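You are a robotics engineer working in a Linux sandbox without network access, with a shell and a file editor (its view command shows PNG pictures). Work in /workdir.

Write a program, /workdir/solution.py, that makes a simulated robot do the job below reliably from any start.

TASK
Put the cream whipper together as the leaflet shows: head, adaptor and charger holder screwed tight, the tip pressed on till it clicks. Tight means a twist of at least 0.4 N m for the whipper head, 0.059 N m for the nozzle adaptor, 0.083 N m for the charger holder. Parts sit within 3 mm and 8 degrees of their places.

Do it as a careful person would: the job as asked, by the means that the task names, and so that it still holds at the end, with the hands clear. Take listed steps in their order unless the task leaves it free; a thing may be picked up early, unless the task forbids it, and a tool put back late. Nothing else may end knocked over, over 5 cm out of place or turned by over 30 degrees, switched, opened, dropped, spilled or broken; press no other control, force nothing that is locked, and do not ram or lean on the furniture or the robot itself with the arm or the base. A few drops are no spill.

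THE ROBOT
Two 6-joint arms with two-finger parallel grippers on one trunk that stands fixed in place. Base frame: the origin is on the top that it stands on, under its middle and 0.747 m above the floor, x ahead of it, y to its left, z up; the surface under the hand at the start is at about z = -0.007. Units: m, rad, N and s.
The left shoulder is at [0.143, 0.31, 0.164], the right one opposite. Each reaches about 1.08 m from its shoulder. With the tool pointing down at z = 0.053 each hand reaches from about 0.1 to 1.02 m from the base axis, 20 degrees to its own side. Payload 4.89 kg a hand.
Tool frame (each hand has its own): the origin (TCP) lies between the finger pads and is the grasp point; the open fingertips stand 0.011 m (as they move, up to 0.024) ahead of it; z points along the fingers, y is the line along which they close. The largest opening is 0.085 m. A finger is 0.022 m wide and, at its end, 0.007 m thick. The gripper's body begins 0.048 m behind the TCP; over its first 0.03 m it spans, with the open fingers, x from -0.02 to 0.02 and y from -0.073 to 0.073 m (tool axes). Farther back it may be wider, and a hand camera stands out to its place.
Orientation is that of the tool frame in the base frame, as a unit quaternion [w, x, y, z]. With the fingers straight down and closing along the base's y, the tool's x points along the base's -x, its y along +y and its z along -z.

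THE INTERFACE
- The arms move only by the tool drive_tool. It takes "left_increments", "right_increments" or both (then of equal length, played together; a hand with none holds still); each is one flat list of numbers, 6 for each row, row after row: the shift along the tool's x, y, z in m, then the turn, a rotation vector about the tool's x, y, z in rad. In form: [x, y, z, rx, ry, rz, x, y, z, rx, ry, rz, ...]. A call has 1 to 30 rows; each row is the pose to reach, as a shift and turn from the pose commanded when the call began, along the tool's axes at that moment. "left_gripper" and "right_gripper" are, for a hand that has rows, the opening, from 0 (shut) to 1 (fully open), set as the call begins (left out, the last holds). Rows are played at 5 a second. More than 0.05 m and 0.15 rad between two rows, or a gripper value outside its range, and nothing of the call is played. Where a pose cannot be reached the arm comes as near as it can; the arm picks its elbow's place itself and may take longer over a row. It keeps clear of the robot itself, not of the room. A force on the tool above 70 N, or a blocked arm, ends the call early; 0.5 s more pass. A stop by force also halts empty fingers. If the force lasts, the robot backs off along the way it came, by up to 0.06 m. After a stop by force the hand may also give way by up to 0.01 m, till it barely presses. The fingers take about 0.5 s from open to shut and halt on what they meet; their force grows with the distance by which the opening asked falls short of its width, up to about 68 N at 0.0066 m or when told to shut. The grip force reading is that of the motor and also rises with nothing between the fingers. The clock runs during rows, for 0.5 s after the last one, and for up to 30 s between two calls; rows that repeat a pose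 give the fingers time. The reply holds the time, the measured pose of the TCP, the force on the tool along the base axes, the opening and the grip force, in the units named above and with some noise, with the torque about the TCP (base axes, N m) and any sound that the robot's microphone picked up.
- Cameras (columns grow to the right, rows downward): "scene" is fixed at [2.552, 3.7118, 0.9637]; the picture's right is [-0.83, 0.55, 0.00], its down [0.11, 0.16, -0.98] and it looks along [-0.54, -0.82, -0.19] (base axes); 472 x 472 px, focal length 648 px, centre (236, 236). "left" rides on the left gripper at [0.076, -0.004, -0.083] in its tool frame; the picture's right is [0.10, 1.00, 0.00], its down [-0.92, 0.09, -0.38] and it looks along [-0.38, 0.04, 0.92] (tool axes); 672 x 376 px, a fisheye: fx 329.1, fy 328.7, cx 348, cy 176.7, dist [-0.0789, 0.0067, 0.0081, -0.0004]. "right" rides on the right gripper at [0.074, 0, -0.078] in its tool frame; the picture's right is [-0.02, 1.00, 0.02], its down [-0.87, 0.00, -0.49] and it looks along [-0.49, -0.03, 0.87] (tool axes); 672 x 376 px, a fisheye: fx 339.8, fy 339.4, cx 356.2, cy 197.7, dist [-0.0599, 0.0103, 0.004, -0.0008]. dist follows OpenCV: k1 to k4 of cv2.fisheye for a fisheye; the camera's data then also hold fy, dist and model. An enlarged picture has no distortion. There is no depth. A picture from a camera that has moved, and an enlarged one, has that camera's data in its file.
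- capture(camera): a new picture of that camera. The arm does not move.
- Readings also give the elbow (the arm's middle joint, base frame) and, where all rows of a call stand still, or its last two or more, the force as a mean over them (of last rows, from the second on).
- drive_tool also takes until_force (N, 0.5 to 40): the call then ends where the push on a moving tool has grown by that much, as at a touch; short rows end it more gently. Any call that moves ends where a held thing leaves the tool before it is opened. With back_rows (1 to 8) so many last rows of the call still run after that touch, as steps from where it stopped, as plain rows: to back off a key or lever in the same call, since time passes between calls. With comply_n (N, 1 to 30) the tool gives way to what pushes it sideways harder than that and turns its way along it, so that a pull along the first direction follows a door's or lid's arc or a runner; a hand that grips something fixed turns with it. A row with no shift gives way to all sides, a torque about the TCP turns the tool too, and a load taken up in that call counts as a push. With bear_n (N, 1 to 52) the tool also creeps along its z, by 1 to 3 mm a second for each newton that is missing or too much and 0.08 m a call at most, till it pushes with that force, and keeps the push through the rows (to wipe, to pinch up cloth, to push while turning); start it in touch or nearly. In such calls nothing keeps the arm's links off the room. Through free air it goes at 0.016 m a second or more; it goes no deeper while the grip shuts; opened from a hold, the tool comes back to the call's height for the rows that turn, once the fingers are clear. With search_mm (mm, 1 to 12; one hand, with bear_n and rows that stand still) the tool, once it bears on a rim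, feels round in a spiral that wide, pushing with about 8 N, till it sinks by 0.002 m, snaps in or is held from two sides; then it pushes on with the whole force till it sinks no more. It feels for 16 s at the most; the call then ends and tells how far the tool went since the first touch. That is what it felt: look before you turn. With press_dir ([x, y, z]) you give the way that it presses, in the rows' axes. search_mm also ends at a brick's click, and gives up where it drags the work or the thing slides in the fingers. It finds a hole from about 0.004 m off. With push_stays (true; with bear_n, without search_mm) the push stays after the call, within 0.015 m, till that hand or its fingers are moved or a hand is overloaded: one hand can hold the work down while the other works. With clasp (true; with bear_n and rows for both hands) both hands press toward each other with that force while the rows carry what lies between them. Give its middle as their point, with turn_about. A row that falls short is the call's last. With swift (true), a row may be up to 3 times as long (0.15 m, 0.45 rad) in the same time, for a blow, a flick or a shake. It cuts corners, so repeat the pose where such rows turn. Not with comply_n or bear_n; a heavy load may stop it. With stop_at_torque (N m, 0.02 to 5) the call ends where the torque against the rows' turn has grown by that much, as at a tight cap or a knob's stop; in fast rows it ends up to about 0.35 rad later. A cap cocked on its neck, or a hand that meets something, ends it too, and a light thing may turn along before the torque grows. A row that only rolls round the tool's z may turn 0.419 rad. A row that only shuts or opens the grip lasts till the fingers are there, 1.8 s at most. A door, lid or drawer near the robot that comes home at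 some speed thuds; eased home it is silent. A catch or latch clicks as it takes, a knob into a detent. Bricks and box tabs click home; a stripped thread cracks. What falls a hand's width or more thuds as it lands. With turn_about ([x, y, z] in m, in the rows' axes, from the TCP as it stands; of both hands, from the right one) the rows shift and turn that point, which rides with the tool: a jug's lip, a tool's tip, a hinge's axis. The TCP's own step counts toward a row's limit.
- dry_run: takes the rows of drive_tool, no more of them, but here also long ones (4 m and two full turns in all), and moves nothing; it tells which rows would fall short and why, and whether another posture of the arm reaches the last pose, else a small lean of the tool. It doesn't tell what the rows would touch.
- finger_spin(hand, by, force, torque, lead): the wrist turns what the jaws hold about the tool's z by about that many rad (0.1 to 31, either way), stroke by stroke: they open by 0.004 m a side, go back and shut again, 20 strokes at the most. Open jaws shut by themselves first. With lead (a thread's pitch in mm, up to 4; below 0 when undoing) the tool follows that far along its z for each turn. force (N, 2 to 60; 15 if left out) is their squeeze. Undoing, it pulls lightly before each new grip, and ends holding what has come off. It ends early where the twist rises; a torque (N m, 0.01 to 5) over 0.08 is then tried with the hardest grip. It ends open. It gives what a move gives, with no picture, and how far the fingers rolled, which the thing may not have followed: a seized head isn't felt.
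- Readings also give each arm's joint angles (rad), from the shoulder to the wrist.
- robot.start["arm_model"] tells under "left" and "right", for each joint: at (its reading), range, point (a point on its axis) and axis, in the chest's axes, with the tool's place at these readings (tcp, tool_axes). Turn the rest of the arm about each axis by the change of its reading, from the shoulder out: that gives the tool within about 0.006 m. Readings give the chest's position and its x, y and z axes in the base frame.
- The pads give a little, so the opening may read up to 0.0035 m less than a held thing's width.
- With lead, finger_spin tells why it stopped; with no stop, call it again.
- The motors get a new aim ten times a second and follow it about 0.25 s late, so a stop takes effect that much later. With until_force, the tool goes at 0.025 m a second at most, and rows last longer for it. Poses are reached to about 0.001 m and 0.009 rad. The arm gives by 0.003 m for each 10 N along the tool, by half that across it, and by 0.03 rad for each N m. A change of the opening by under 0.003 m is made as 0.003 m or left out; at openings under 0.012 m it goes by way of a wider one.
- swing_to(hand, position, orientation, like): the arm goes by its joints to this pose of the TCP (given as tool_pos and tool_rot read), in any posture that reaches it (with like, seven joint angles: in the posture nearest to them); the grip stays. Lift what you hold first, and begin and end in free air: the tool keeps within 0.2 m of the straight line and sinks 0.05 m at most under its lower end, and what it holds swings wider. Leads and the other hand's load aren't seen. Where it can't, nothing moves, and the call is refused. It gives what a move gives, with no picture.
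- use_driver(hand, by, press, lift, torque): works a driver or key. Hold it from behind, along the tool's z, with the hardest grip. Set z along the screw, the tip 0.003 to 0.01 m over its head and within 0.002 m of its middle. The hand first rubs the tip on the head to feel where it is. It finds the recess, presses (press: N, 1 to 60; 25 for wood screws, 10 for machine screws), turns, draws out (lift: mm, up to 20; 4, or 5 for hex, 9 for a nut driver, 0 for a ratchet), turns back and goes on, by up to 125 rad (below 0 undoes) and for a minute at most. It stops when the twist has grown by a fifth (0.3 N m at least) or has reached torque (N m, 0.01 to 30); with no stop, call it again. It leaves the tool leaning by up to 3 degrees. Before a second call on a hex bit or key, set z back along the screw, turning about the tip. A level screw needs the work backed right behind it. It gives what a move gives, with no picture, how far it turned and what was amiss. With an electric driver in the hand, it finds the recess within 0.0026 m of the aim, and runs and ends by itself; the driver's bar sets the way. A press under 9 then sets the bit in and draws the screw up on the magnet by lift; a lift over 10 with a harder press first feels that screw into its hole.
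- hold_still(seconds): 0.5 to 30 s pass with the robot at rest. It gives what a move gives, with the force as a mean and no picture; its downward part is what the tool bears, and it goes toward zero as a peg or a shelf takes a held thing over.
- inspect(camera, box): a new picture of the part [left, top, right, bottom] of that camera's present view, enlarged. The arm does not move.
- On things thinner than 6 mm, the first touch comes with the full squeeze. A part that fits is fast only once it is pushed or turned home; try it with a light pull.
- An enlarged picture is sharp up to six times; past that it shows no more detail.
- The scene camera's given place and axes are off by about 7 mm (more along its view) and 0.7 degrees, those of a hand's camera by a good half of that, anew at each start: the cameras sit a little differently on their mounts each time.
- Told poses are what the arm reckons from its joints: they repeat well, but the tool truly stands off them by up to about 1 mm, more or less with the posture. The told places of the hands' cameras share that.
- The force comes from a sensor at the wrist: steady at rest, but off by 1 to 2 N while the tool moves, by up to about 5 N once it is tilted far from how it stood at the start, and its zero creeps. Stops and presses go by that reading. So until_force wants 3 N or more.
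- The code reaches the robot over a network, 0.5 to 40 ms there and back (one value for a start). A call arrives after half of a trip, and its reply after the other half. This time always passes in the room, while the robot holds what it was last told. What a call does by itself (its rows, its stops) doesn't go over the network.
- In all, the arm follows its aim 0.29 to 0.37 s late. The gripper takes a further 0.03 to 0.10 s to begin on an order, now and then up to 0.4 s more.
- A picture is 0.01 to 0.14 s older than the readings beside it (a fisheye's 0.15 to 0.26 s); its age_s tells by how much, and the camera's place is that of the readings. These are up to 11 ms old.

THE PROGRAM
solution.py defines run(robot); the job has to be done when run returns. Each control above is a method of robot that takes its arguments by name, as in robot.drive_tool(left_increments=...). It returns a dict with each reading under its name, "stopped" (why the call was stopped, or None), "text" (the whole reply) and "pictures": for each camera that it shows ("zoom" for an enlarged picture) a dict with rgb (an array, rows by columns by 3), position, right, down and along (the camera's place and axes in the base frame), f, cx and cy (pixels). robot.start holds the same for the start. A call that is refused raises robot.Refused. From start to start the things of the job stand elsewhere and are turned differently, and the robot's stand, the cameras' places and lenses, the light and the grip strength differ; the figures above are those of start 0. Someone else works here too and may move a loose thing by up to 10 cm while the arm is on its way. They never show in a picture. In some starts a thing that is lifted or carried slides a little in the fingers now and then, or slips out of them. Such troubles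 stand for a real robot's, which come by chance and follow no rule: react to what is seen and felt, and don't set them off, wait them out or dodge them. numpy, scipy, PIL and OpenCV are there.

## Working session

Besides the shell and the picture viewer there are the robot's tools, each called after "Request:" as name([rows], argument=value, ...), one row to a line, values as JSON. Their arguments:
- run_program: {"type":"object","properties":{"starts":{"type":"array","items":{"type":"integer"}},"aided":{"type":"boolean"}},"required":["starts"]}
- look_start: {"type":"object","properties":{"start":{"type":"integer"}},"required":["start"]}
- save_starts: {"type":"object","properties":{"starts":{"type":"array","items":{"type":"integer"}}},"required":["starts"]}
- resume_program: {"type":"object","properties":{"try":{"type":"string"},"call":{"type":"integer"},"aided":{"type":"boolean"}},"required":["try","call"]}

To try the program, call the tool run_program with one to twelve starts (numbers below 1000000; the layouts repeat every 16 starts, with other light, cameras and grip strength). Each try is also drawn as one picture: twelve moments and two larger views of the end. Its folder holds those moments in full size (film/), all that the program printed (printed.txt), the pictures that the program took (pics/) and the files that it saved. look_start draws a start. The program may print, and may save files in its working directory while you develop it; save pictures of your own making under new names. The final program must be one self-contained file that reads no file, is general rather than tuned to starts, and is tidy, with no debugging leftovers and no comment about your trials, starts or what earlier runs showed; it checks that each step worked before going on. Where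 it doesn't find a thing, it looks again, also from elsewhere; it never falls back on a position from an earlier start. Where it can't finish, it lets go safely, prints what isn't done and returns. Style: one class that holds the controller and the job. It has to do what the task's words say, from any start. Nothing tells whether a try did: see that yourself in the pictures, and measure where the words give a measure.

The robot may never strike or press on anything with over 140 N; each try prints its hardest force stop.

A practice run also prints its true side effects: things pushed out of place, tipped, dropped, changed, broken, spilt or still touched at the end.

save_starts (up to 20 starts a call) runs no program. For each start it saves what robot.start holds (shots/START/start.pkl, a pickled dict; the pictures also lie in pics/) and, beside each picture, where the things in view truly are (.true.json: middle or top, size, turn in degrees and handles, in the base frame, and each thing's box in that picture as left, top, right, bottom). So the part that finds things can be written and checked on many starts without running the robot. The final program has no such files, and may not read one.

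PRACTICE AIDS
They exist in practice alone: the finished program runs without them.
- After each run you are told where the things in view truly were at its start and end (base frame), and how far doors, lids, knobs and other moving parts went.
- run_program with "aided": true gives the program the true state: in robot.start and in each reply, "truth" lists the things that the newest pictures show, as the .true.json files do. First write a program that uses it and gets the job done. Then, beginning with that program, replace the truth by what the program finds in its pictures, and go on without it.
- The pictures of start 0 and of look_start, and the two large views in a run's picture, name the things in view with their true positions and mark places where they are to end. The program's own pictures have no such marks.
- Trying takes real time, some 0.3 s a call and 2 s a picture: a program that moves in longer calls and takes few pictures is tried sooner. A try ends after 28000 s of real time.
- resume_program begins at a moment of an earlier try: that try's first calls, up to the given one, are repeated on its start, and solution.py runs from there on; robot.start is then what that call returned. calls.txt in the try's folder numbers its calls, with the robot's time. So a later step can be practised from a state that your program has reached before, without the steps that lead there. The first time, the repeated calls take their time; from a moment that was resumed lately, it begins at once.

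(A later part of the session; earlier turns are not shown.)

```bash
cd /workdir; cat src/30_find.py
```

```text
    # ------------------------------------------------------------------ the survey of the table

    def look_round(self, hand, point):
        """Wide pictures to all sides, with the tool at a point."""
        views = []
        q = np.fmax.reduce(self.solve(hand, pose(point, -UP, heading(np.arange(3.0)))))
        for q[5] in np.linspace(-2.5, 2.5, 5) * (1 if self.joints(hand)[5] < 0 else -1):
            if self.travel(hand, q):
                self.rest()
                views.append(self.look(hand))
        return views

    def cover(self, view, balls):
        """The part of a wide picture that balls take up."""
        mask = np.zeros(view.size[::-1], np.uint8)
        rays = balls[:, :3] - view.camera[:3, 3]
        ahead = rays @ view.camera[:3, 2] > 0.13
        discs = pose(balls[ahead, :3], rays[ahead])
        ring = heading(np.arange(10) * np.pi / 5)
        rims = discs[:, None, :3, 3] + np.einsum("nij,kj->nki", discs[:, :3, :3], ring) * balls[ahead, 3, None, None]
        for rim in np.round(self.project(view, rims)).astype(np.int32):
            cv2.fillConvexPoly(mask, rim, 1)
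        return mask > 0

    def robot_cover(self, view):
        """The part of a wide picture that shows the robot, or nothing."""
        mask = self.cover(view, np.vstack([MAST] + [self.arm_balls(hand) for hand in HANDS])).astype(np.uint8)
        for low, high in self.hand_boxes(view.hand, view.opening)[:9]:
            points = placed(view.tool, grid(*np.linspace(low - MM, high + MM, 5).T))
            cv2.fillConvexPoly(mask, cv2.convexHull(self.project(view, points).astype(np.int32)), 1)
        rows, columns = np.indices(mask.shape)
        return (mask > 0) | (np.hypot(columns - view.lens["cx"], rows - view.lens["cy"]) > 0.49 * PICTURE[0])

    @staticmethod
    def bare(view):
        """Where a view shows the table's own colour."""
        red, blue, light = np.moveaxis(cv2.GaussianBlur(view.tone, (0, 0), 0.8), -1, 0)
        return (red > -0.09) & (red < 0.05) & (np.abs(blue) < 0.07) & (light > -0.6) & (light < 0.35)

    def gather(self, views, images, points):
        """At points, the mean of the views' images, and how many of the views see each point."""
        total, count = np.zeros(points.shape[:-1]), np.zeros(points.shape[:-1])
        for view, image in zip(views, images):
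            layers = np.dstack([image * view.clear, view.clear]).astype(np.float32)
            value, seen = np.moveaxis(self.sample(layers, self.project(view, points), outside=0), -1, 0)
            total, count = total + value, count + seen
        return total / np.maximum(count, 0.5), count

    def bare_map(self, views):
        return self.gather(views, [self.bare(view) for view in views], MAP + UP * self.table)[0]

    def on_map(self, image, points):
        return self.sample(image.astype(np.float32), (points - MAP[0, 0])[..., 1::-1] / CELL, outside=0)

    def rule_out(self, views, balls):
        """Leaves out of the views what is already accounted for."""
        for view in views:
            view.clear &= ~self.cover(view, balls + [0, 0, 0, 0.004])

    def find_leaflet(self, views):
        """Finds the leaflet's stand by its straight foot, with bare table before it and at both ends."""
        bare = self.bare_map(views)
        cells = np.dstack(np.meshgrid(np.arange(0, 0.8, CELL), np.arange(-0.8, 0.8, CELL), [self.table], indexing="ij"))
        best = None
        for angle in np.radians(np.arange(-100, 100, 1.5)):
            frame = motion(turn=UP * angle)
            turned = self.on_map(bare, placed(frame, cells))
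            strip, patch = ndimage.uniform_filter(turned, (5, 95)), ndimage.uniform_filter(turned, 5)
            ends = np.minimum(np.roll(patch, 62, 1), np.roll(patch, -62, 1))
            score = (np.roll(strip, 5, 0) - strip - np.roll(strip, -10, 0) + 0.5 * ends)[5:]
            row, column = np.unravel_index(np.argmax(score), score.shape)
            if best is None or score.max() > best[0]:
                covered = column - 65 + np.nonzero(turned[row + 6, column - 65:column + 66] < 0.3)[0]
                best = score.max(), frame[:3, 0], placed(frame, cells[row + 2, covered])
        score, back, foot = best
        if score < 0.7:
            raise RuntimeError("the leaflet is not in sight")
        across = foot[-1] - foot[0]
        slope = np.linalg.norm(across) * (0.36 * back + 0.63 * UP)
        sheet = foot[0] + grid(np.linspace(0, 1, 22), np.linspace(0, 1, 17)) @ [across, slope]
        self.leaflet = np.column_stack([sheet + 0.008 * back, np.full(len(sheet), 0.016)])
        return back

    def find_table(self, views):
        """Finds how far the table reaches."""
        labels = ndimage.label(ndimage.binary_opening(self.bare_map(views) > 0.6, iterations=3))[0]
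        region = labels == 1 + np.argmax(np.bincount(labels.ravel())[1:])
        top = np.zeros(region.shape, np.uint8)
        cv2.fillConvexPoly(top, cv2.convexHull(np.argwhere(region)[:, ::-1].astype(np.int32)), 1)
        self.edge_distance = ndimage.distance_transform_edt(top) * CELL

    def find_wall(self, views, back):
        """Finds the wall behind the leaflet by the straight top of the table's dark raised rim."""
        points = MAP + UP * (self.table + RIM_HEIGHT)
        (red, count), (light, _) = (self.gather(views, [view.tone[..., i] for view in views], points) for i in (0, 2))
        rim = ndimage.binary_erosion(count > 0.5, iterations=4) & (red < 0.07) & (light < 0) & (light > -1.2)
        shade, best = light + 4 * red, 0
        for normal in heading(np.arctan2(back[1], back[0]) + np.linspace(-0.45, 0.45, 91)):
            rise = np.clip(self.on_map(shade, MAP[rim] + 0.02 * normal) - shade[rim], 0, 1.2) ** 2
            votes = np.histogram(MAP[rim] @ normal, np.arange(0.2, 1, CELL), weights=rise)[0]
            votes = ndimage.gaussian_filter1d(votes, 1.5)
            if votes.max() > best:
                best, self.walls = votes.max(), [(normal, 0.2 + CELL * np.argmax(votes) - 0.008)]

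    def find_clutter(self, views):
        """Fills with balls whatever else lies or stands on the table."""
        self.clutter = np.zeros((0, 4))
        images = [(view.tone[..., 0] > 0.07) | (view.tone[..., 2] < -0.7) for view in views]
        from_plates = ndimage.distance_transform_edt(self.floor(MAP) == self.table) * CELL
        in_reach = (np.linalg.norm(MAP, axis=2) < 0.78) & (MAP[..., 0] > -0.05)
        for height in (0.015, 0.058):
            share, count = self.gather(views, images, MAP + UP * (self.table + height))
            inside = in_reach & (self.edge_distance > 1.8 * height) & (from_plates > 0.8 * height)
            solid = ndimage.binary_opening((share > 0.75) & (count > 1.5) & inside)
            labels = ndimage.label(solid)[0]
            solid &= np.bincount(labels.ravel())[labels] > 35
            levels = self.table + np.arange(height - 0.005, 0, -0.012)
            points = MAP[::2, ::2][solid[::2, ::2]][:, None] + UP * levels[:, None]
            balls = np.insert(points.reshape(-1, 3), 3, 0.007, axis=1)
            self.clutter = np.vstack([self.clutter, balls])
            self.rule_out(views, balls)

    def sightings(self, name, views):
        """Points at which the views may show a part, the likeliest first."""
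        radius, length = self.radius(name), self.length(name)
        bare, count = self.gather(views, [self.bare(view) for view in views], MAP + UP * self.table)
        seen = (count > 0.5) & (self.floor(MAP) == self.table)
        apart = ndimage.uniform_filter(bare * seen, 30) / (ndimage.uniform_filter(1.0 * seen, 30) + 0.05)
        if name in ("bottle", "head"):
            images, heights = [~self.bare(view) for view in views], [length, 0.04]
        else:
            images = [ndimage.grey_closing(self.likeness(name, view.tone), 7) for view in views]
            heights = [min(radius, length), 0.7 * length]
        scores = []
        for height, weight in zip(heights, (1, 0.7)):
            share, count = self.gather(views, images, MAP + UP * (self.table + height))
            share = share * count / (count + 0.5)
            blur = min(radius, 0.02) * 0.55 / CELL
            spot, around = ndimage.gaussian_filter(share, blur), ndimage.gaussian_filter(share, 3 * blur + 4)
            scores.append(weight * (spot - around))
        score = np.max(scores, 0) * np.minimum(apart, 0.6) * (self.edge_distance > 0)
        score[self.floor(MAP) > self.table] *= 0.3
        peaks = (score == ndimage.maximum_filter(score, 15)) & (score > max(0.02, 0.3 * score.max()))
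        points = []
        for peak in np.argwhere(peaks)[np.argsort(-score[peaks])[:4]]:
            near = np.linalg.norm(MAP - MAP[tuple(peak)], axis=2) < max(length, 2 * radius) * 0.6
            weights = np.maximum(score[near] - 0.6 * score[tuple(peak)], 0)
            points.append(np.average(MAP[near], 0, weights) + UP * self.table)
        return points

    # ------------------------------------------------------------------ close looks

    def viewpoints(self, hand, point, height, without):
        """Two postures from which a camera sees a point from opposite sides, and how good they are."""
        lean, bearing, roll = grid([0, 0.35, 0.7], np.arange(8) * np.pi / 4, np.arange(12) * np.pi / 6)[84:].T
        along = heading(bearing) * np.tan(lean)[:, None] - UP
        frames = pose(point - along * height, along, heading(roll))
        q = self.solve(hand, frames)
        other_arm = self.standing_by(OTHER[hand], point)
        room = self.clearance(hand, q, np.vstack([self.surroundings(), other_arm]), OPEN)
        frames, q, lean, room = (values[room > 0.008] for values in (frames, q, lean, room))
        if len(q) < 2:
            return -np.inf, []
        rays = unit((frames @ self.mount[hand])[:, :3, 3] - point)
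        balls = np.vstack([self.surroundings(without), other_arm])
        nearest = np.clip(rays @ (balls[:, :3] - point).T, 0.03, height)[..., None] * rays[:, None]
        sight = (np.linalg.norm(point + nearest - balls[:, :3], axis=2) - balls[:, 3]).min(1)
        merit = 30 * np.minimum(room, 0.025) + 30 * np.minimum(sight, 0.02) - lean
        merit += self.random.normal(size=len(q)) * self.variety
        pairs = (merit[:, None] + merit - 0.5 * frames[:, :3, 0] @ frames[:, :3, 0].T
                 + 2 * np.minimum(np.linalg.norm(rays[:, None] - rays, axis=2), 0.5)
                 - 0.03 * (np.abs(q - self.joints(hand)).sum(1)[:, None] + np.abs(q[:, None] - q).sum(2)))
        return pairs.max(), q[list(np.unravel_index(np.argmax(pairs), pairs.shape))]

    def look_at(self, point, radius, height, without=()):
        """Enlarged pictures of a ball round a point from two sides, by the hand that gets there best."""
        options = [(*self.viewpoints(hand, point, height, without), hand) for hand in self.free_hands()]
        for _, postures, hand in sorted(options, key=lambda option: -option[0]):
            views = []
            for q in postures:
                self.park(OTHER[hand], point)
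                if not self.travel(hand, q, low=True):
                    break
                self.set_jaws(hand, OPEN)
                views.append(self.zoom(hand, point, radius))
            if len(views) == 2:
                return views
        raise RuntimeError("no camera gets near enough")

    def attitudes(self, name):
        """The ways in which a part can come to rest, as frames with its middle over the origin."""
        frames = []
        for tilt, bearing in np.radians(RESTS[name]):
            up = np.sin(tilt) * heading(bearing) + np.cos(tilt) * UP
            frame = np.linalg.inv(pose(UP * self.length(name) / 2, up, (0.1, 1, 0.2)))
            frame = shifted(frame, -UP * self.lowest_point(name, frame))
            turns = 1 if name != "head" and abs(frame[2, 2]) > 0.99 else 18 if name in ("head", "gasket") else 60
            frames += [motion(turn=UP * angle) @ frame for angle in np.arange(turns) * 2 * np.pi / turns]
        return frames

    def edge_maps(self, name, view):
        """For eight directions, a reduced picture of how near an edge is that might be the part's."""
        def reduced(image):
            return cv2.resize(image, None, fx=1 / 3, fy=1 / 3, interpolation=cv2.INTER_AREA)

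        down, across = np.gradient(reduced(view.colour), axis=(0, 1))
        like = self.likeness(name, reduced(view.tone))
        weight = 1 if like is None else 0.2 + 0.8 * cv2.dilate(like, np.ones((5, 5)))
        maps = []
        for x, y, _ in heading(np.arange(8) * np.pi / 8):
            slope, askew = (np.linalg.norm(a * across + b * down, axis=2) for a, b in ((x, y), (y, -x)))
            strength = np.maximum(slope - 1.2 * askew - 1, 0)
            maps.append(cv2.GaussianBlur(cv2.dilate(weight * strength / (strength + 5), np.ones((3, 3))), (0, 0), 1.2))
        return np.pad(maps, ((0, 0), (1, 1), (1, 1)))

    def rough_matches(self, name, views, point):
        """A few different resting frames near a point in which a part's outline best matches the views' edges."""
        steps = np.arange(-15, 16) * (3 if name == "bottle" else 1.5) * MM
        shifts = grid(steps, steps, [0, 0.007, 0.014])
        maps = [self.edge_maps(name, view) for view in views]
        matches = []
        for frame in shifted(np.array(self.attitudes(name)), point):
            score, sized = np.zeros(len(shifts)), frame @ np.diag([MM * self.scale] * 3 + [1])
            for view, edges in zip(views, maps):
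                points, tangents, _, _ = self.outline(self.solids(name), view, sized)
                points, tangents = points[::2], tangents[::2]
                pixels = self.project(view, points)
                x, y = (self.project(view, points + 0.01 * tangents) - pixels).T
                direction = np.round(np.arctan2(-x, y) * 8 / np.pi).astype(int) % 8
                slopes = np.array([self.project(view, points + MM * axis) - pixels for axis in np.eye(3)]) / MM
                cells = np.clip((pixels + np.tensordot(shifts, slopes, 1) + 3.5) / 3, 0, view.size // 3 + 1).astype(int)
                score += edges[direction, cells[..., 1], cells[..., 0]].sum(1) / (len(points) + 10)
            score *= np.where(shifts[:, 2] > 0, 0.85, 1)
            matches.append((score.max(), shifted(frame, shifts[np.argmax(score)])))
        chosen = [frame for _, frame in matches[:2 * (name != "head")]]
        for _, frame in sorted(matches, key=lambda match: -match[0]):
            if all(np.abs(frame - other)[:3, :3].max() > 0.2 for other in chosen):
                chosen.append(frame)
        return chosen[:5]

    def refine(self, name, views, frame, rise=0.0, lean=0.0, sizing=0.0):
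        """Fits a resting part; its height, its tilt and its size may be unsure, too."""
        turn = 0.08 if name == "head" or abs(frame[2, 2]) < 0.999 else 0
        spread = [2 * MM, 2 * MM, rise, lean, lean, turn, sizing]
        return self.fit_part(views, name, frame, pose(self.middle(name, frame)), spread)

    def recognise(self, name, views, point):
        """The best fit of a part near a point, where it lies flat or leans on something."""
        def height(fit):
            return self.lowest_point(name, fit.frame) - self.table

        sizing = 0.03 if name == "gasket" and "bottle" not in self.parts else 0
        fits = [self.refine(name, views, frame, sizing=sizing) for frame in self.rough_matches(name, views, point)]
        flat = max(fits, key=lambda fit: fit.quality * (1 if height(fit) < 3 * MM else 0.85))
        leaning = self.refine(name, views, flat.frame, 2 * MM, 0.1, sizing)
        if height(leaning) < -3 * MM or 0.8 * leaning.quality < flat.quality:
            return flat
        if height(leaning) < 3.5 * MM:
            leaning.frame = shifted(leaning.frame, -UP * height(leaning))
        return leaning

    def examine(self, name, point, best=0.0):
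        """Looks closely at a place and notes the part if it shows better than so far; gives how well it has shown."""
        middle = point + UP * (0.07 if name == "bottle" else 0.015)
        try:
            views = self.look_at(middle, max(self.length(name) / 2, 1.2 * self.radius(name)) + 0.022, 0.15)
        except RuntimeError:
            return best
        fit = self.recognise(name, views, point)
        if fit.all_round / LEAST_FIT[name] < max(best, 1):
            return best
        self.scale = fit.scale
        self.note(name, fit.frame)
        return fit.all_round / LEAST_FIT[name]

    def find(self, name, points, best=0.0):
        """Examines places until a part is surely at one of them; gives how well it has shown, or 0."""
        for point in points:
            if best < SURE:
                best = self.examine(name, point, best)
        return best

    def search(self, name):
        """Looks for a part where it was last, then from above that place, then from elsewhere."""
        lookouts = grid([0.15, 0.45], [-0.35, 0.0, 0.35], [0.38])
        lookouts[:, :2] += self.random.normal(size=(6, 2)) * 0.15 * self.variety
        seats, best = [self.seat(name, 2)] if self.hold is not None and name in SEATS else [], 0.0
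        if name in self.last_seen:
            last = self.last_seen[name]
            near = [seat for seat in seats if np.hypot(*(last - seat)[:2]) < 0.02 and last[2] > seat[2] - 3 * MM]
            best = self.find(name, [np.r_[last[:2], self.table]] if last[2] < self.table + 0.03 else near)
            lookouts = np.vstack([np.r_[last[:2], 0.32], lookouts[np.argsort(np.linalg.norm(lookouts - last, axis=1))]])
        for count, point in enumerate(lookouts):
            if best > SURE or (best and count > 12 * self.variety):
                break
            hand = min(self.free_hands(), key=lambda hand: abs(from_shoulder(hand, point) - 0.55))
            self.park(OTHER[hand], point)
            self.set_jaws(hand, OPEN)
            views = self.look_round(hand, point)
            self.rule_out(views, self.surroundings())
            if len(views) > 1:
                best = self.find(name, self.sightings(name, views), best)
        return best or self.find(name, seats)

    def note(self, name, frame):
        """Notes where a part is; what is fitted together moves as one."""
        self.parts[name] = frame
        if name in self.fitted:
            bottle = frame @ np.linalg.inv(self.fitted[name])
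            self.parts.update({part: bottle @ local for part, local in self.fitted.items()})

    def forget(self, name):
        for part in self.fitted if name in self.fitted else [name]:
            self.last_seen[part] = self.footprint(part, self.parts.pop(part))

    def zoom_on(self, hand, name, frame):
        self.rest()
        return self.zoom(hand, self.middle(name, frame), max(0.6 * self.length(name), 1.5 * self.radius(name)) + 0.008)

    def sight(self, hand, name):
        """Measures a part afresh from where the hand is, and makes sure that it has stayed in place."""
        before, from_side = self.parts[name], self.tool(hand)[2, 2] > -0.2
        fit = self.refine(name, [self.zoom_on(hand, name, before)], before, 2 * MM * from_side)
        fit.frame[2, 3] = before[2, 3]
        moved = np.linalg.norm(self.middle(name, fit.frame) - self.middle(name, before))
        if fit.quality < LEAST_FIT[name] * (1.35 - self.variety) or moved > (5 + 10 * self.variety) * MM:
            self.forget(name)
            raise RuntimeError(f"the {name} is no longer where it was")
        self.note(name, fit.frame)

    def measure(self, name):
        """Sees from two sides exactly where the top of the bottle, or the head on it, is."""
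        frame = self.parts[name]
        top = placed(frame, UP * self.length(name))
        stacked = [part for part in self.parts if part in self.fitted or self.on_seat(part)]
        summit = max(self.parts[part][2, 3] + self.length(part) for part in stacked)
        views = self.look_at(top + UP * 0.01, 0.048, max(summit - top[2] + 0.03, 0.055), stacked)
        spread = [2 * MM, 2 * MM, 1.5 * MM, 0, 0, 0.1 * (name == "head"), 0]
        starts = [frame @ motion(turn=UP * angle) for angle in (0, -0.35, 0.35)[:3 if name == "head" else 1]]
        fits = [self.fit_part(views, name, start, pose(top), spread) for start in starts]
        fit = max(fits, key=lambda fit: fit.quality)
        if fit.quality < LEAST_FIT[name]:
            raise RuntimeError(f"the {name} can't be made out")
        fit.frame[2, 3] = frame[2, 3]
        self.note(name, fit.frame)
```

```bash
cd /workdir; cat src/10_robot.py
```

```text
MAST = np.vstack([beads((0, 0, 0), (0, 0, 0.03), 0.057), beads((0, 0, 0.08), (-0.09, 0, 0.1), 0.048),
                  beads((-0.04, 0, 0.1), (-0.13, 0, 0.85), 0.042)])


class WhipperAssembler:
    """The controller and the job."""

    def __init__(self, robot):
        self.robot = robot
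        self.reading = dict(robot.start)
        self.held = {hand: None for hand in HANDS}
        self.worker = self.helper = self.hold = self.site = None
        self.parts, self.last_seen = {}, {}
        self.fitted = {"bottle": np.eye(4)}
        self.random = np.random.default_rng(0)
        self.variety = 0.0
        self.clicked = False
        self.scale = 1.05
        self.table = -0.005
        self.edge_distance = np.zeros(MAP.shape[:2])
        self.walls = []
        self.leaflet = np.zeros((0, 4))
        self.clutter = np.zeros((0, 4))
        self.lens, self.told_mount, self.mount, self.table_tone = {}, {}, {}, {}
        self.sections = {name: self.section(profile) for name, profile in PROFILES.items()}
        for hand in HANDS:
            picture = robot.start["pictures"].get(hand) or self.call("capture", camera=hand)["pictures"][hand]
            self.lens[hand] = {key: picture[key] for key in ("f", "fy", "cx", "cy", "dist") if key in picture}
            camera = pose(picture["position"], picture["along"], picture["right"])
            self.told_mount[hand] = self.mount[hand] = np.linalg.inv(self.tool(hand)) @ camera

    # ------------------------------------------------------------------ readings and plain moves

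    def call(self, control, **arguments):
        reply = getattr(self.robot, control)(**arguments)
        self.reading.update(reply)
        self.clicked |= "snap" in reply["text"] or "click" in reply["text"]
        return reply

    def tool(self, hand):
        turn = Rotation.from_quat(np.roll(self.reading[hand + "_tool_rot"], -1))
        return motion(self.reading[hand + "_tool_pos"], turn.as_rotvec())

    def joints(self, hand):
        return np.delete(self.reading[hand + "_joint angles"], 2)

    def width(self, hand):
        return self.reading[hand + "_grip_width"]

    def twist(self, hand):
        return self.reading[hand + "_ft_torque"][2]

    def free_hands(self):
        return [hand for hand in HANDS if not self.held[hand]]

    @staticmethod
    def roll_left(hand, q):
        """How far a wrist can still turn clockwise."""
        return JOINT_HIGH[5] - q[..., 5] * MIRROR[hand][1]

    def drive(self, hand, rows, opening=None, **options):
        options[hand + "_increments"] = np.round(rows, 6).ravel().tolist()
        if opening is not None:
            options[hand + "_gripper"] = float(np.clip(opening / OPEN, 0, 1))
        return self.call("drive_tool", **options)

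    def set_jaws(self, hand, opening):
        self.drive(hand, np.zeros((1, 6)), opening)

    def rest(self):
        self.call("hold_still", seconds=0.5)

    def slide(self, hand, goal, speed=0.1, **options):
        """Moves the tool along a straight line."""
        step = step_between(self.tool(hand), goal)
        count = max(np.linalg.norm(step[:3]) * 5 / speed, np.linalg.norm(step[3:]) / 0.13)
        count = int(np.clip(np.ceil(count), 1, 30))
        return self.drive(hand, np.outer(np.arange(1, count + 1) / count, step), **options)

    def lower(self, hand, distance, speed=0.1, **options):
        return self.slide(hand, shifted(self.tool(hand), -UP * distance), speed, **options)

    def withdraw(self, hand, shift):
        """Moves an empty hand away and tells whether it got there; a call ends where the fingers part from a thing."""
        goal = shifted(self.tool(hand), shift)
        if self.slide(hand, goal)["stopped"]:
            self.slide(hand, goal)
        return np.linalg.norm((goal - self.tool(hand))[:3, 3]) < 5 * MM

    def touch(self, hand, distance, speed=0.012):
        """Lowers the tool until it meets something; tells whether it did."""
        return bool(self.lower(hand, distance, speed, until_force=4)["stopped"])

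    def press(self, hand, force, rows=8, **options):
        """Bears straight down."""
        way = (-UP @ self.tool(hand)[:3, :3]).tolist()
        return self.drive(hand, np.zeros((rows, 6)), bear_n=force, press_dir=way, **options)

    def align(self, hand, goal, tolerance=0.35 * MM):
        """Moves along a straight line and takes out what the arm leaves over sideways."""
        if self.slide(hand, goal)["stopped"] or np.linalg.norm((goal - self.tool(hand))[:3, 3]) > 3 * MM:
            raise RuntimeError(f"the {hand} hand did not get there")
        for _ in range(6):
            tool = self.tool(hand)
            miss = (goal - tool)[:3, 3] * [1, 1, 0]
            if np.linalg.norm(miss) < tolerance:
                break
            self.drive(hand, [np.r_[0.7 * miss @ tool[:3, :3], 0, 0, 0]] * 2)
            tolerance += 0.04 * MM

    def turn(self, hand, centre, angle, sink=0.0, **options):
        """Turns the tool clockwise about the vertical through a point."""
        tool = self.tool(hand)
        down, count = -UP @ tool[:3, :3], int(np.ceil(abs(angle) / 0.1))
        rows = np.outer(np.arange(1, count + 1) / count, np.r_[down * sink, down * angle])
        return self.drive(hand, rows, turn_about=seen_from(tool, centre).tolist(), **options)

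    def roll(self, hand, angle, opening=None):
        """Turns the wrist clockwise."""
        count = int(np.ceil(abs(angle) / 0.4))
        return self.drive(hand, np.outer(np.arange(1, count + 1) / count, (0, 0, 0, 0, 0, angle)), opening)

    def follow(self, hand, route):
        """Plays a finely sampled route of joint angles as rows."""
        frames = self.skeleton(hand, route)[0]
        steps = step_between(frames[:-1], frames[1:])
        effort = np.max([np.linalg.norm(steps[:, :3], axis=1) / 0.04, np.linalg.norm(steps[:, 3:], axis=1) / 0.11,
                         np.abs(np.diff(route, axis=0)).max(1) / 0.15], axis=0)
        effort = np.concatenate([[0], np.cumsum(effort + 1e-9)])
        marks = np.linspace(0, effort[-1], int(np.ceil(effort[-1])) + 1)[1:]
        route = np.column_stack([np.interp(marks, effort, q) for q in route.T])
        route[:, 4] = np.copysign(np.maximum(np.abs(route[:, 4]), 0.025), route[:, 4])
        frames = self.skeleton(hand, route)[0]
        for first in range(0, len(frames), 18):
            chunk = frames[first:first + 18]
            reply = self.drive(hand, step_between(self.tool(hand), chunk))
            if reply["stopped"] or np.linalg.norm(self.tool(hand)[:3, 3] - chunk[-1, :3, 3]) > 0.008:
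                raise RuntimeError(f"the {hand} arm did not get through")
        if np.abs(self.joints(hand) - route[-1]).max() > 0.2:
            raise RuntimeError(f"the {hand} arm took another posture")

    # ------------------------------------------------------------------ the arms' geometry

    @staticmethod
    def skeleton(hand, q):
        """Tool frames and links (start, end, radius that the arms keep clear) for rows of joint angles."""
        q = np.atleast_2d(q)
        ahead, side = heading(q[:, 0]), heading(q[:, 0] + np.pi / 2)

        def leaning(angle):
            return np.sin(angle)[:, None] * ahead + np.cos(angle)[:, None] * UP

        pitch = q[:, 1] + q[:, 2] - q[:, 3]
        shoulder = np.tile(SHOULDER, (len(q), 1))
        elbow = shoulder + UPPER_ARM * leaning(q[:, 1])
        wrist = elbow + FOREARM * leaning(q[:, 1] + q[:, 2])
        link = leaning(pitch + np.pi / 2)
        knuckle = wrist + WRIST_SIDE * side
        centre = knuckle + WRIST_LINK * link
        z = np.sin(q[:, 4:5]) * leaning(pitch + np.pi) + np.cos(q[:, 4:5]) * side
        x = -link * np.cos(q[:, 5:]) - np.cross(z, link) * np.sin(q[:, 5:])
        links = [(shoulder - 0.13 * UP, shoulder, 0.1),
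                 (shoulder + 0.04 * side, shoulder + 0.15 * side, 0.088),
                 (shoulder + 0.15 * side, elbow + 0.15 * side, 0.076),
                 (elbow + 0.02 * side, elbow + 0.16 * side, 0.095),
                 (elbow + 0.007 * side, wrist + 0.007 * side, 0.058),
                 (wrist - 0.005 * side, wrist + 0.08 * side, 0.064),
                 (knuckle - 0.022 * link, centre, 0.042),
                 (centre - 0.022 * z, centre + 0.12 * z, 0.042)]
        mirror = MIRROR[hand]
        frames = pose((centre + HAND_LENGTH * z) * mirror, z * mirror, x * mirror)
        return frames, [(a * mirror, b * mirror, radius) for a, b, radius in links]

    @staticmethod
    def solve(hand, frames, flip=1):
        """Joint angles for tool frames, with the wrist flipped if flip is -1; NaN where they are hard to reach."""
        frames = np.reshape(frames, (-1, 4, 4))
        x, z, position = (frames[:, :3, column] * MIRROR[hand] for column in (0, 2, 3))
        centre = position - HAND_LENGTH * z - SHOULDER
        radius = np.hypot(centre[:, 0], centre[:, 1])
        with np.errstate(invalid="ignore"):
            base = np.arctan2(centre[:, 1], centre[:, 0]) - np.arcsin(WRIST_SIDE / radius)
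            ahead, side = heading(base), heading(base + np.pi / 2)
            pitch = np.arctan2(-flip * np.sum(z * ahead, 1), -flip * z[:, 2])
            link = np.cos(pitch)[:, None] * ahead - np.sin(pitch)[:, None] * UP
            wrist = centre - WRIST_LINK * link
            out, up = np.sum(wrist * ahead, 1), wrist[:, 2]
            elbow = np.arccos((out ** 2 + up ** 2 - UPPER_ARM ** 2 - FOREARM ** 2) / (2 * UPPER_ARM * FOREARM))
            lift = np.arctan2(out, up) - np.arctan2(FOREARM * np.sin(elbow), UPPER_ARM + FOREARM * np.cos(elbow))
            roll = np.arctan2(-np.sum(x * np.cross(z, link), 1), -np.sum(x * link, 1))
            q = np.column_stack([base, lift, elbow, lift + elbow - pitch, np.arccos(np.sum(z * side, 1)), roll])
            q[~(np.all((q >= JOINT_LOW) & (q <= JOINT_HIGH), 1) & (radius > 0.17))] = np.nan
        q[:, 4] *= flip
        return q

    @staticmethod
    def fingertip(opening):
        """How far the fingertips stand ahead of the tool's origin."""
        return np.sqrt(0.0572 ** 2 - (opening / 2 - 0.0055) ** 2) - 0.0323

    def hand_boxes(self, hand, opening, closed=None):
        """The hand as boxes (low corner, high corner), with the fingers anywhere from opening to closed."""
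        opening = min(opening, OPEN)
        closed = opening if closed is None else closed
        inner, outer = closed / 2, opening / 2
        near, far = self.fingertip(opening), self.fingertip(closed)
        finger = np.array([[(-0.011, inner, near - 0.038), (0.011, outer + 0.0075, far)],
                           [(-0.008, inner, near - 0.038), (0.008, outer + 0.014, far - 0.004)],
                           [(-0.0135, inner, near - 0.055), (0.0135, outer + 0.031, far - 0.041)],
                           [(-0.0195, inner + 0.003, near - 0.065), (0.0195, outer + 0.016, far - 0.038)]])
        twin = np.sort(finger * [1, -1, 1], axis=1)
        camera = placed(self.mount[hand], (0, 0, -0.016))
        body = [[(-0.02, -0.074, -0.1), (0.02, 0.074, -0.048)],
                [(-0.038, -0.044, -0.13), (0.038, 0.044, -0.1)],
                [(-0.056, -0.018, -0.124), (-0.03, 0.018, -0.085)],
                [camera - 0.018, camera + 0.018]]
        return np.concatenate([finger, twin, body])

    def arm_balls(self, hand, q=None, opening=None):
        frames, links = self.skeleton(hand, self.joints(hand) if q is None else q)
        balls = [beads(a[0], b[0], radius + 0.008) for a, b, radius in links]
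        for low, high in self.hand_boxes(hand, self.width(hand) if opening is None else opening):
            radius = min(0.012, np.min(high - low) / 2)
            axes = [np.linspace(a + radius, b - radius, int((b - a) / 0.02) + 1) for a, b in zip(low, high)]
            points = placed(frames[0], grid(*axes))
            balls.append(np.column_stack([points, np.full(len(points), radius + 0.004)]))
        return np.vstack(balls)

    def profile(self, name):
        return np.array(PROFILES[name]) * MM * self.scale

    def radius(self, name):
        return self.profile(name)[:, 0].max()

    def length(self, name):
        return self.profile(name)[:, 1].max()

    def middle(self, name, frame):
        return placed(frame, UP * self.length(name) / 2)

    def part_balls(self, name, frame):
        radius, length = self.radius(name), self.length(name)
        if radius < 0.018:
            balls = beads(UP * radius * 0.5, UP * (length - radius * 0.6), radius * 1.05)
        else:
            small = min(length / 2, 0.01)
            heights = np.linspace(small, length - small, int(length / 0.012) + 1)
            radii = np.where(heights > 0.108 * self.scale, self.radius("gasket"), radius) - small
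            ring = heading(np.arange(14) * np.pi / 7)
            balls = np.array([(*(r * way + h * UP), small * 1.1) for r, h in zip(radii, heights) for way in ring])
        if name == "head":
            extras = [beads(a, b, 5) for a, b in zip(LEVER, LEVER[1:])]
            extras += [(PORTS["valve port"], 0, 33, 7), (PORTS["gas port"], 0, 30, 9.5)]
            balls = np.vstack([balls, np.vstack(extras) * MM * self.scale])
        return np.column_stack([placed(frame, balls[:, :3]), balls[:, 3]])

    def surroundings(self, without=()):
        """Balls that fill all that stands on the table, but for the robot and the named parts."""
        carried = [grip.name for grip in self.held.values() if grip and grip.carried]
        balls = [self.leaflet, self.clutter]
        balls += [self.part_balls(name, frame) for name, frame in self.parts.items()
                  if name not in without and name not in carried]
        return np.vstack(balls)

    def obstacles(self, hand, without=()):
        return np.vstack([self.surroundings(without), self.arm_balls(OTHER[hand])])

    def floor(self, points):
        """The height of the table, or of an arm's foot plate, under points."""
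        ahead, aside = points[..., 0] - SHOULDER[0], np.abs(points[..., 1]) + SHOULDER[1]
        return self.table + 0.012 * (np.maximum(np.abs(ahead), np.abs(aside)) < 0.093)

    def clearance(self, hand, q, balls, opening=None, closed=None, load=None, table_slack=0.0):
        """The room that is left round an arm for each row of joint angles, up to 0.05 m; below 0 it touches."""
        q = np.atleast_2d(q)
        result = np.full(len(q), -1.0)
        valid = ~np.isnan(q[:, 0])
        if not valid.any():
            return result
        frames, links = self.skeleton(hand, q[valid])
        boxes = self.hand_boxes(hand, self.width(hand) if opening is None else opening, closed)
        balls = np.vstack([MAST, balls])
        centres, radii = balls[:, :3], balls[:, 3]
        squares = np.sum(centres ** 2, 1)

        def to_base(points):
            return np.einsum("nij,kj->nki", frames[:, :3, :3], points) + frames[:, None, :3, 3]

        def squared_distance(a):
            return np.maximum(squares - 2 * a @ centres.T + np.sum(a * a, 1)[:, None], 0)

        corners = np.vstack([grid(*box.T) for box in boxes])
        slack, corners = table_slack * (corners[:, 2] > 0), to_base(corners)
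        gaps = [np.full(len(frames), 0.05), (corners[..., 2] - self.floor(corners) + slack).min(1)]
        gaps += [distance - (corners @ normal).max(1) for normal, distance in self.walls]
        for a, b, radius in links[1:]:
            span = np.linalg.norm(b[0] - a[0])
            along = (b - a) @ centres.T / span - np.sum(a * (b - a), 1)[:, None] / span
            nearest = np.clip(along, 0, span)
            distance = np.sqrt(np.maximum(squared_distance(a) - nearest * (2 * along - nearest), 0))
            distance[:, :len(MAST)] += max(radius - THICKEST, 0)
            gaps.append((distance - radii).min(1) - radius - 0.006)
            gaps.append(np.minimum(a[:, 2], b[:, 2]) - radius - self.table - 0.015)
            gaps += [d - np.maximum(a @ normal, b @ normal) - min(radius, THICKEST) for normal, d in self.walls]
        outer = np.concatenate([corners] + [np.stack([a, (a + b) / 2, b], 1) for a, b, _ in links[5:]], 1)
        padding = np.r_[np.full(corners.shape[1], 0.004), np.full(9, 0.045)]
        for index, (a, b, radius) in enumerate(links[:5]):
            count = corners.shape[1] if index == 4 else len(padding)
            offset, span = outer[:, :count] - a[:, None], (b - a)[:, None]
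            part = np.clip(np.sum(offset * span, 2) / np.sum(span * span, 2), 0, 1)
            gaps.append((np.linalg.norm(offset - part[..., None] * span, axis=2) - padding[:count]).min(1) - radius)
        gap = np.min(gaps, 0)
        rows, near = np.nonzero(squared_distance(to_base([(0.02, 0, -0.06)])[:, 0]) < (radii + 0.15) ** 2)
        local = np.einsum("nji,nj->ni", frames[rows, :3, :3], centres[near] - frames[rows, :3, 3])
        for low, high in boxes:
            np.minimum.at(gap, rows, np.linalg.norm(local - np.clip(local, low, high), axis=1) - radii[near])
        if load is not None:
            for point, radius in zip(to_base(load[:, :3]).transpose(1, 0, 2), load[:, 3]):
                gap = np.minimum(gap, (np.sqrt(squared_distance(point)) - radii).min(1) - radius)
                gap = np.minimum(gap, point[:, 2] - radius - self.floor(point) + table_slack)
        result[valid] = gap
        return result

    def load(self, hand):
        grip = self.held[hand]
        return self.part_balls(grip.name, grip.frame) if grip else None

    # ------------------------------------------------------------------ routes

    @staticmethod
    def joint_line(a, b):
        return np.linspace(a, b, int(np.max(np.abs(b - a) * JOINT_WEIGHT) / 0.025) + 2)

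    def straight_line(self, hand, q, shift):
        steps = np.linspace(0, 1, int(np.linalg.norm(shift) / 0.012) + 2)[1:, None] * shift
        frames = shifted(np.tile(self.skeleton(hand, q)[0], (len(steps), 1, 1)), steps)
        return np.vstack([q, self.solve(hand, frames, np.sign(q[4]))])

    @staticmethod
    def outreach(q):
        """How far a wrist is ahead of its shoulder."""
        lift, elbow, wrist = q.T[1:4]
        return UPPER_ARM * np.sin(lift) + FOREARM * np.sin(lift + elbow) + WRIST_LINK * np.cos(lift + elbow - wrist)

    def trackable(self, q):
        """Whether the arm keeps to a route of joint angles when it is given the tool's poses."""
        out, change = self.outreach(q), np.abs(q[-1] - q[0])
        return out.min() >= min(0.11, out[0]) and (np.abs(q[:, 4]).min() > 0.15 or change[4] > 0.4 * change.max())

    def waypoints(self, a, b, count):
        """Postures scattered round the way from a to b, some near it and some far off."""
        spread = np.linspace(0.3, 2, count)[:, None] * [0.5, 0.4, 0.5, 0.3, 0.4, 0.6]
        offsets = self.random.normal(size=(count, 6)) * spread
        offsets[:, 3] += offsets[:, 1] + offsets[:, 2]
        q = a + (b - a) * np.clip(self.random.uniform(-0.3, 1.3, (count, 6)), 0, 1) + offsets
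        unflipped = np.where(np.arange(6) == 4, np.abs(q), q)
        return q[np.all((unflipped > JOINT_LOW) & (unflipped < JOINT_HIGH), 1)]

    def shortest_way(self, starts, goals, between, passable):
        """The indices of a start and a goal, and the shortest passable route from one to the other; or None."""
        nodes = np.vstack([starts, goals, between])
        costs = np.linalg.norm((nodes[:, None] - nodes) * JOINT_WEIGHT, axis=2) + 0.2
        first, ends = np.arange(len(starts)), np.arange(len(goals)) + len(starts)
        costs[first] += costs[0, first, None]
        costs[:, ends] += costs[ends[0], ends]
        for _ in range(600):
            totals, previous, _ = dijkstra(costs, indices=first, min_only=True, return_predecessors=True)
            path = [ends[np.argmin(totals[ends])]]
            if np.isinf(totals[path[0]]):
                break
            while previous[path[0]] >= 0:
                path.insert(0, previous[path[0]])
            lines = {(a, b): self.joint_line(nodes[a], nodes[b]) for a, b in zip(path, path[1:])}
            blocked = [edge for edge, line in lines.items() if not passable(line)]
            if not blocked:
                return path[0], path[-1] - len(starts), np.vstack(list(lines.values()))
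            costs[tuple(np.transpose(blocked))] = np.inf
        return None

    def plan(self, hand, start, goal, balls, low=False):
        """A free route between two postures: up, across and down; None if there is none."""
        load = self.load(hand)
        heights = self.skeleton(hand, [start, goal])[0][:, 2, 3]
        room = self.clearance(hand, [start, goal], balls, load=load)
        if room[1] < 0:
            return None

        def legs(end):
            lowest = heights.min() if low else max(heights.min(), self.table + 0.17)
            found = {}
            for rise in lowest - heights[end] + np.array([0, 0.05, 0.1, 0.16, 0.24, 0.34]):
                line = self.straight_line(hand, (start, goal)[end], UP * max(rise, 0))
                free = self.clearance(hand, line, balls, load=load) >= min(room[end], wanted / 2) - MM
                count = max(np.argmin(np.append(free, False)), 1)
                found.setdefault(count, line[:count])
            return list(found.values())

        def passable(line):
            if not self.trackable(line):
                return False
            if self.clearance(hand, line[::5], balls, load=load).min() < min(room[0], 0) - MM:
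                return False
            gap = self.clearance(hand, line, balls, load=load)
            ramp = np.arange(len(gap)) * 0.0005 - 0.002
            return np.all(gap >= np.minimum(wanted, np.minimum(gap[0] + ramp, gap[-1] + ramp[::-1])))

        stages = [(0.04, 30)] * (self.variety > 0) + [(0.02, 0)] + [(0.008, 0)] * low + [(0.02, 150), (0.008, 300)]
        for wanted, count in stages + [(0.002, 100)] * (self.variety > 0.1):
            ups, downs = legs(0), legs(1)
            between = self.waypoints(ups[-1][-1], downs[-1][-1], count)
            between = between[self.clearance(hand, between, balls, load=load) > wanted]
            way = self.shortest_way([up[-1] for up in ups], [down[-1] for down in downs], between, passable)
            if way:
                return np.vstack([ups[way[0]], way[2], downs[way[1]][::-1]])
        return None

    def travel(self, hand, goal, low=False):
        """Takes the arm to a tool frame or to joint angles; False if no free route leads there."""
        goal = self.solve(hand, goal)[0] if np.ndim(goal) == 2 else goal
        route = None if np.isnan(goal[0]) else self.plan(hand, self.joints(hand), goal, self.obstacles(hand), low)
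        if route is not None:
            self.follow(hand, route)
        return route is not None

    def go(self, hand, goal, low=False):
        if not self.travel(hand, goal, low):
            raise RuntimeError(f"the {hand} arm found no free way")

    def unfold(self, hand):
        """Swings an arm that reaches backwards over its shoulder up into a posture from which routes can start."""
        q = self.joints(hand)
        if self.outreach(q) < 0 or q[2] < 0:
            q[1:5] = DRAWN_UP
            goal = self.skeleton(hand, q)[0][0]
            orientation = np.roll(Rotation.from_matrix(goal[:3, :3]).as_quat(), 1)
            self.call("swing_to", hand=hand, position=goal[:3, 3].tolist(), orientation=orientation.tolist(),
                      like=np.insert(q, 2, 0).tolist())

    def parking(self, hand, point=MIDDLE):
        """A posture with the arm drawn up and turned away from a point where the other one works."""
        postures = np.array([(base, *DRAWN_UP, 0.0) for base in np.linspace(-1.5, 1.2, 10)])
        column = beads(np.r_[point[:2], 0], np.r_[point[:2], 0.4], 0.15)
        merit = (10 * np.minimum(self.clearance(hand, postures, self.surroundings(), OPEN), 0.03)
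                 + self.clearance(hand, postures, column, OPEN) - 0.02 * np.abs(postures[:, 0] + 0.3))
        return postures[np.argmax(merit)]

    def park(self, hand, point=MIDDLE):
        """Takes an idle arm out of the way, after the other one if that bars its way."""
        posture, other = self.parking(hand, point), OTHER[hand]
        if self.held[hand] or np.abs(self.joints(hand) - posture).max() < 0.03 or self.travel(hand, posture):
            return
        if not self.held[other] and self.travel(other, self.parking(other)):
            self.travel(hand, posture)

    def standing_by(self, hand, point=MIDDLE):
        """Balls that fill an arm as it stands while the other one works at a point."""
        return self.arm_balls(hand, None if self.held[hand] else self.parking(hand, point))
```

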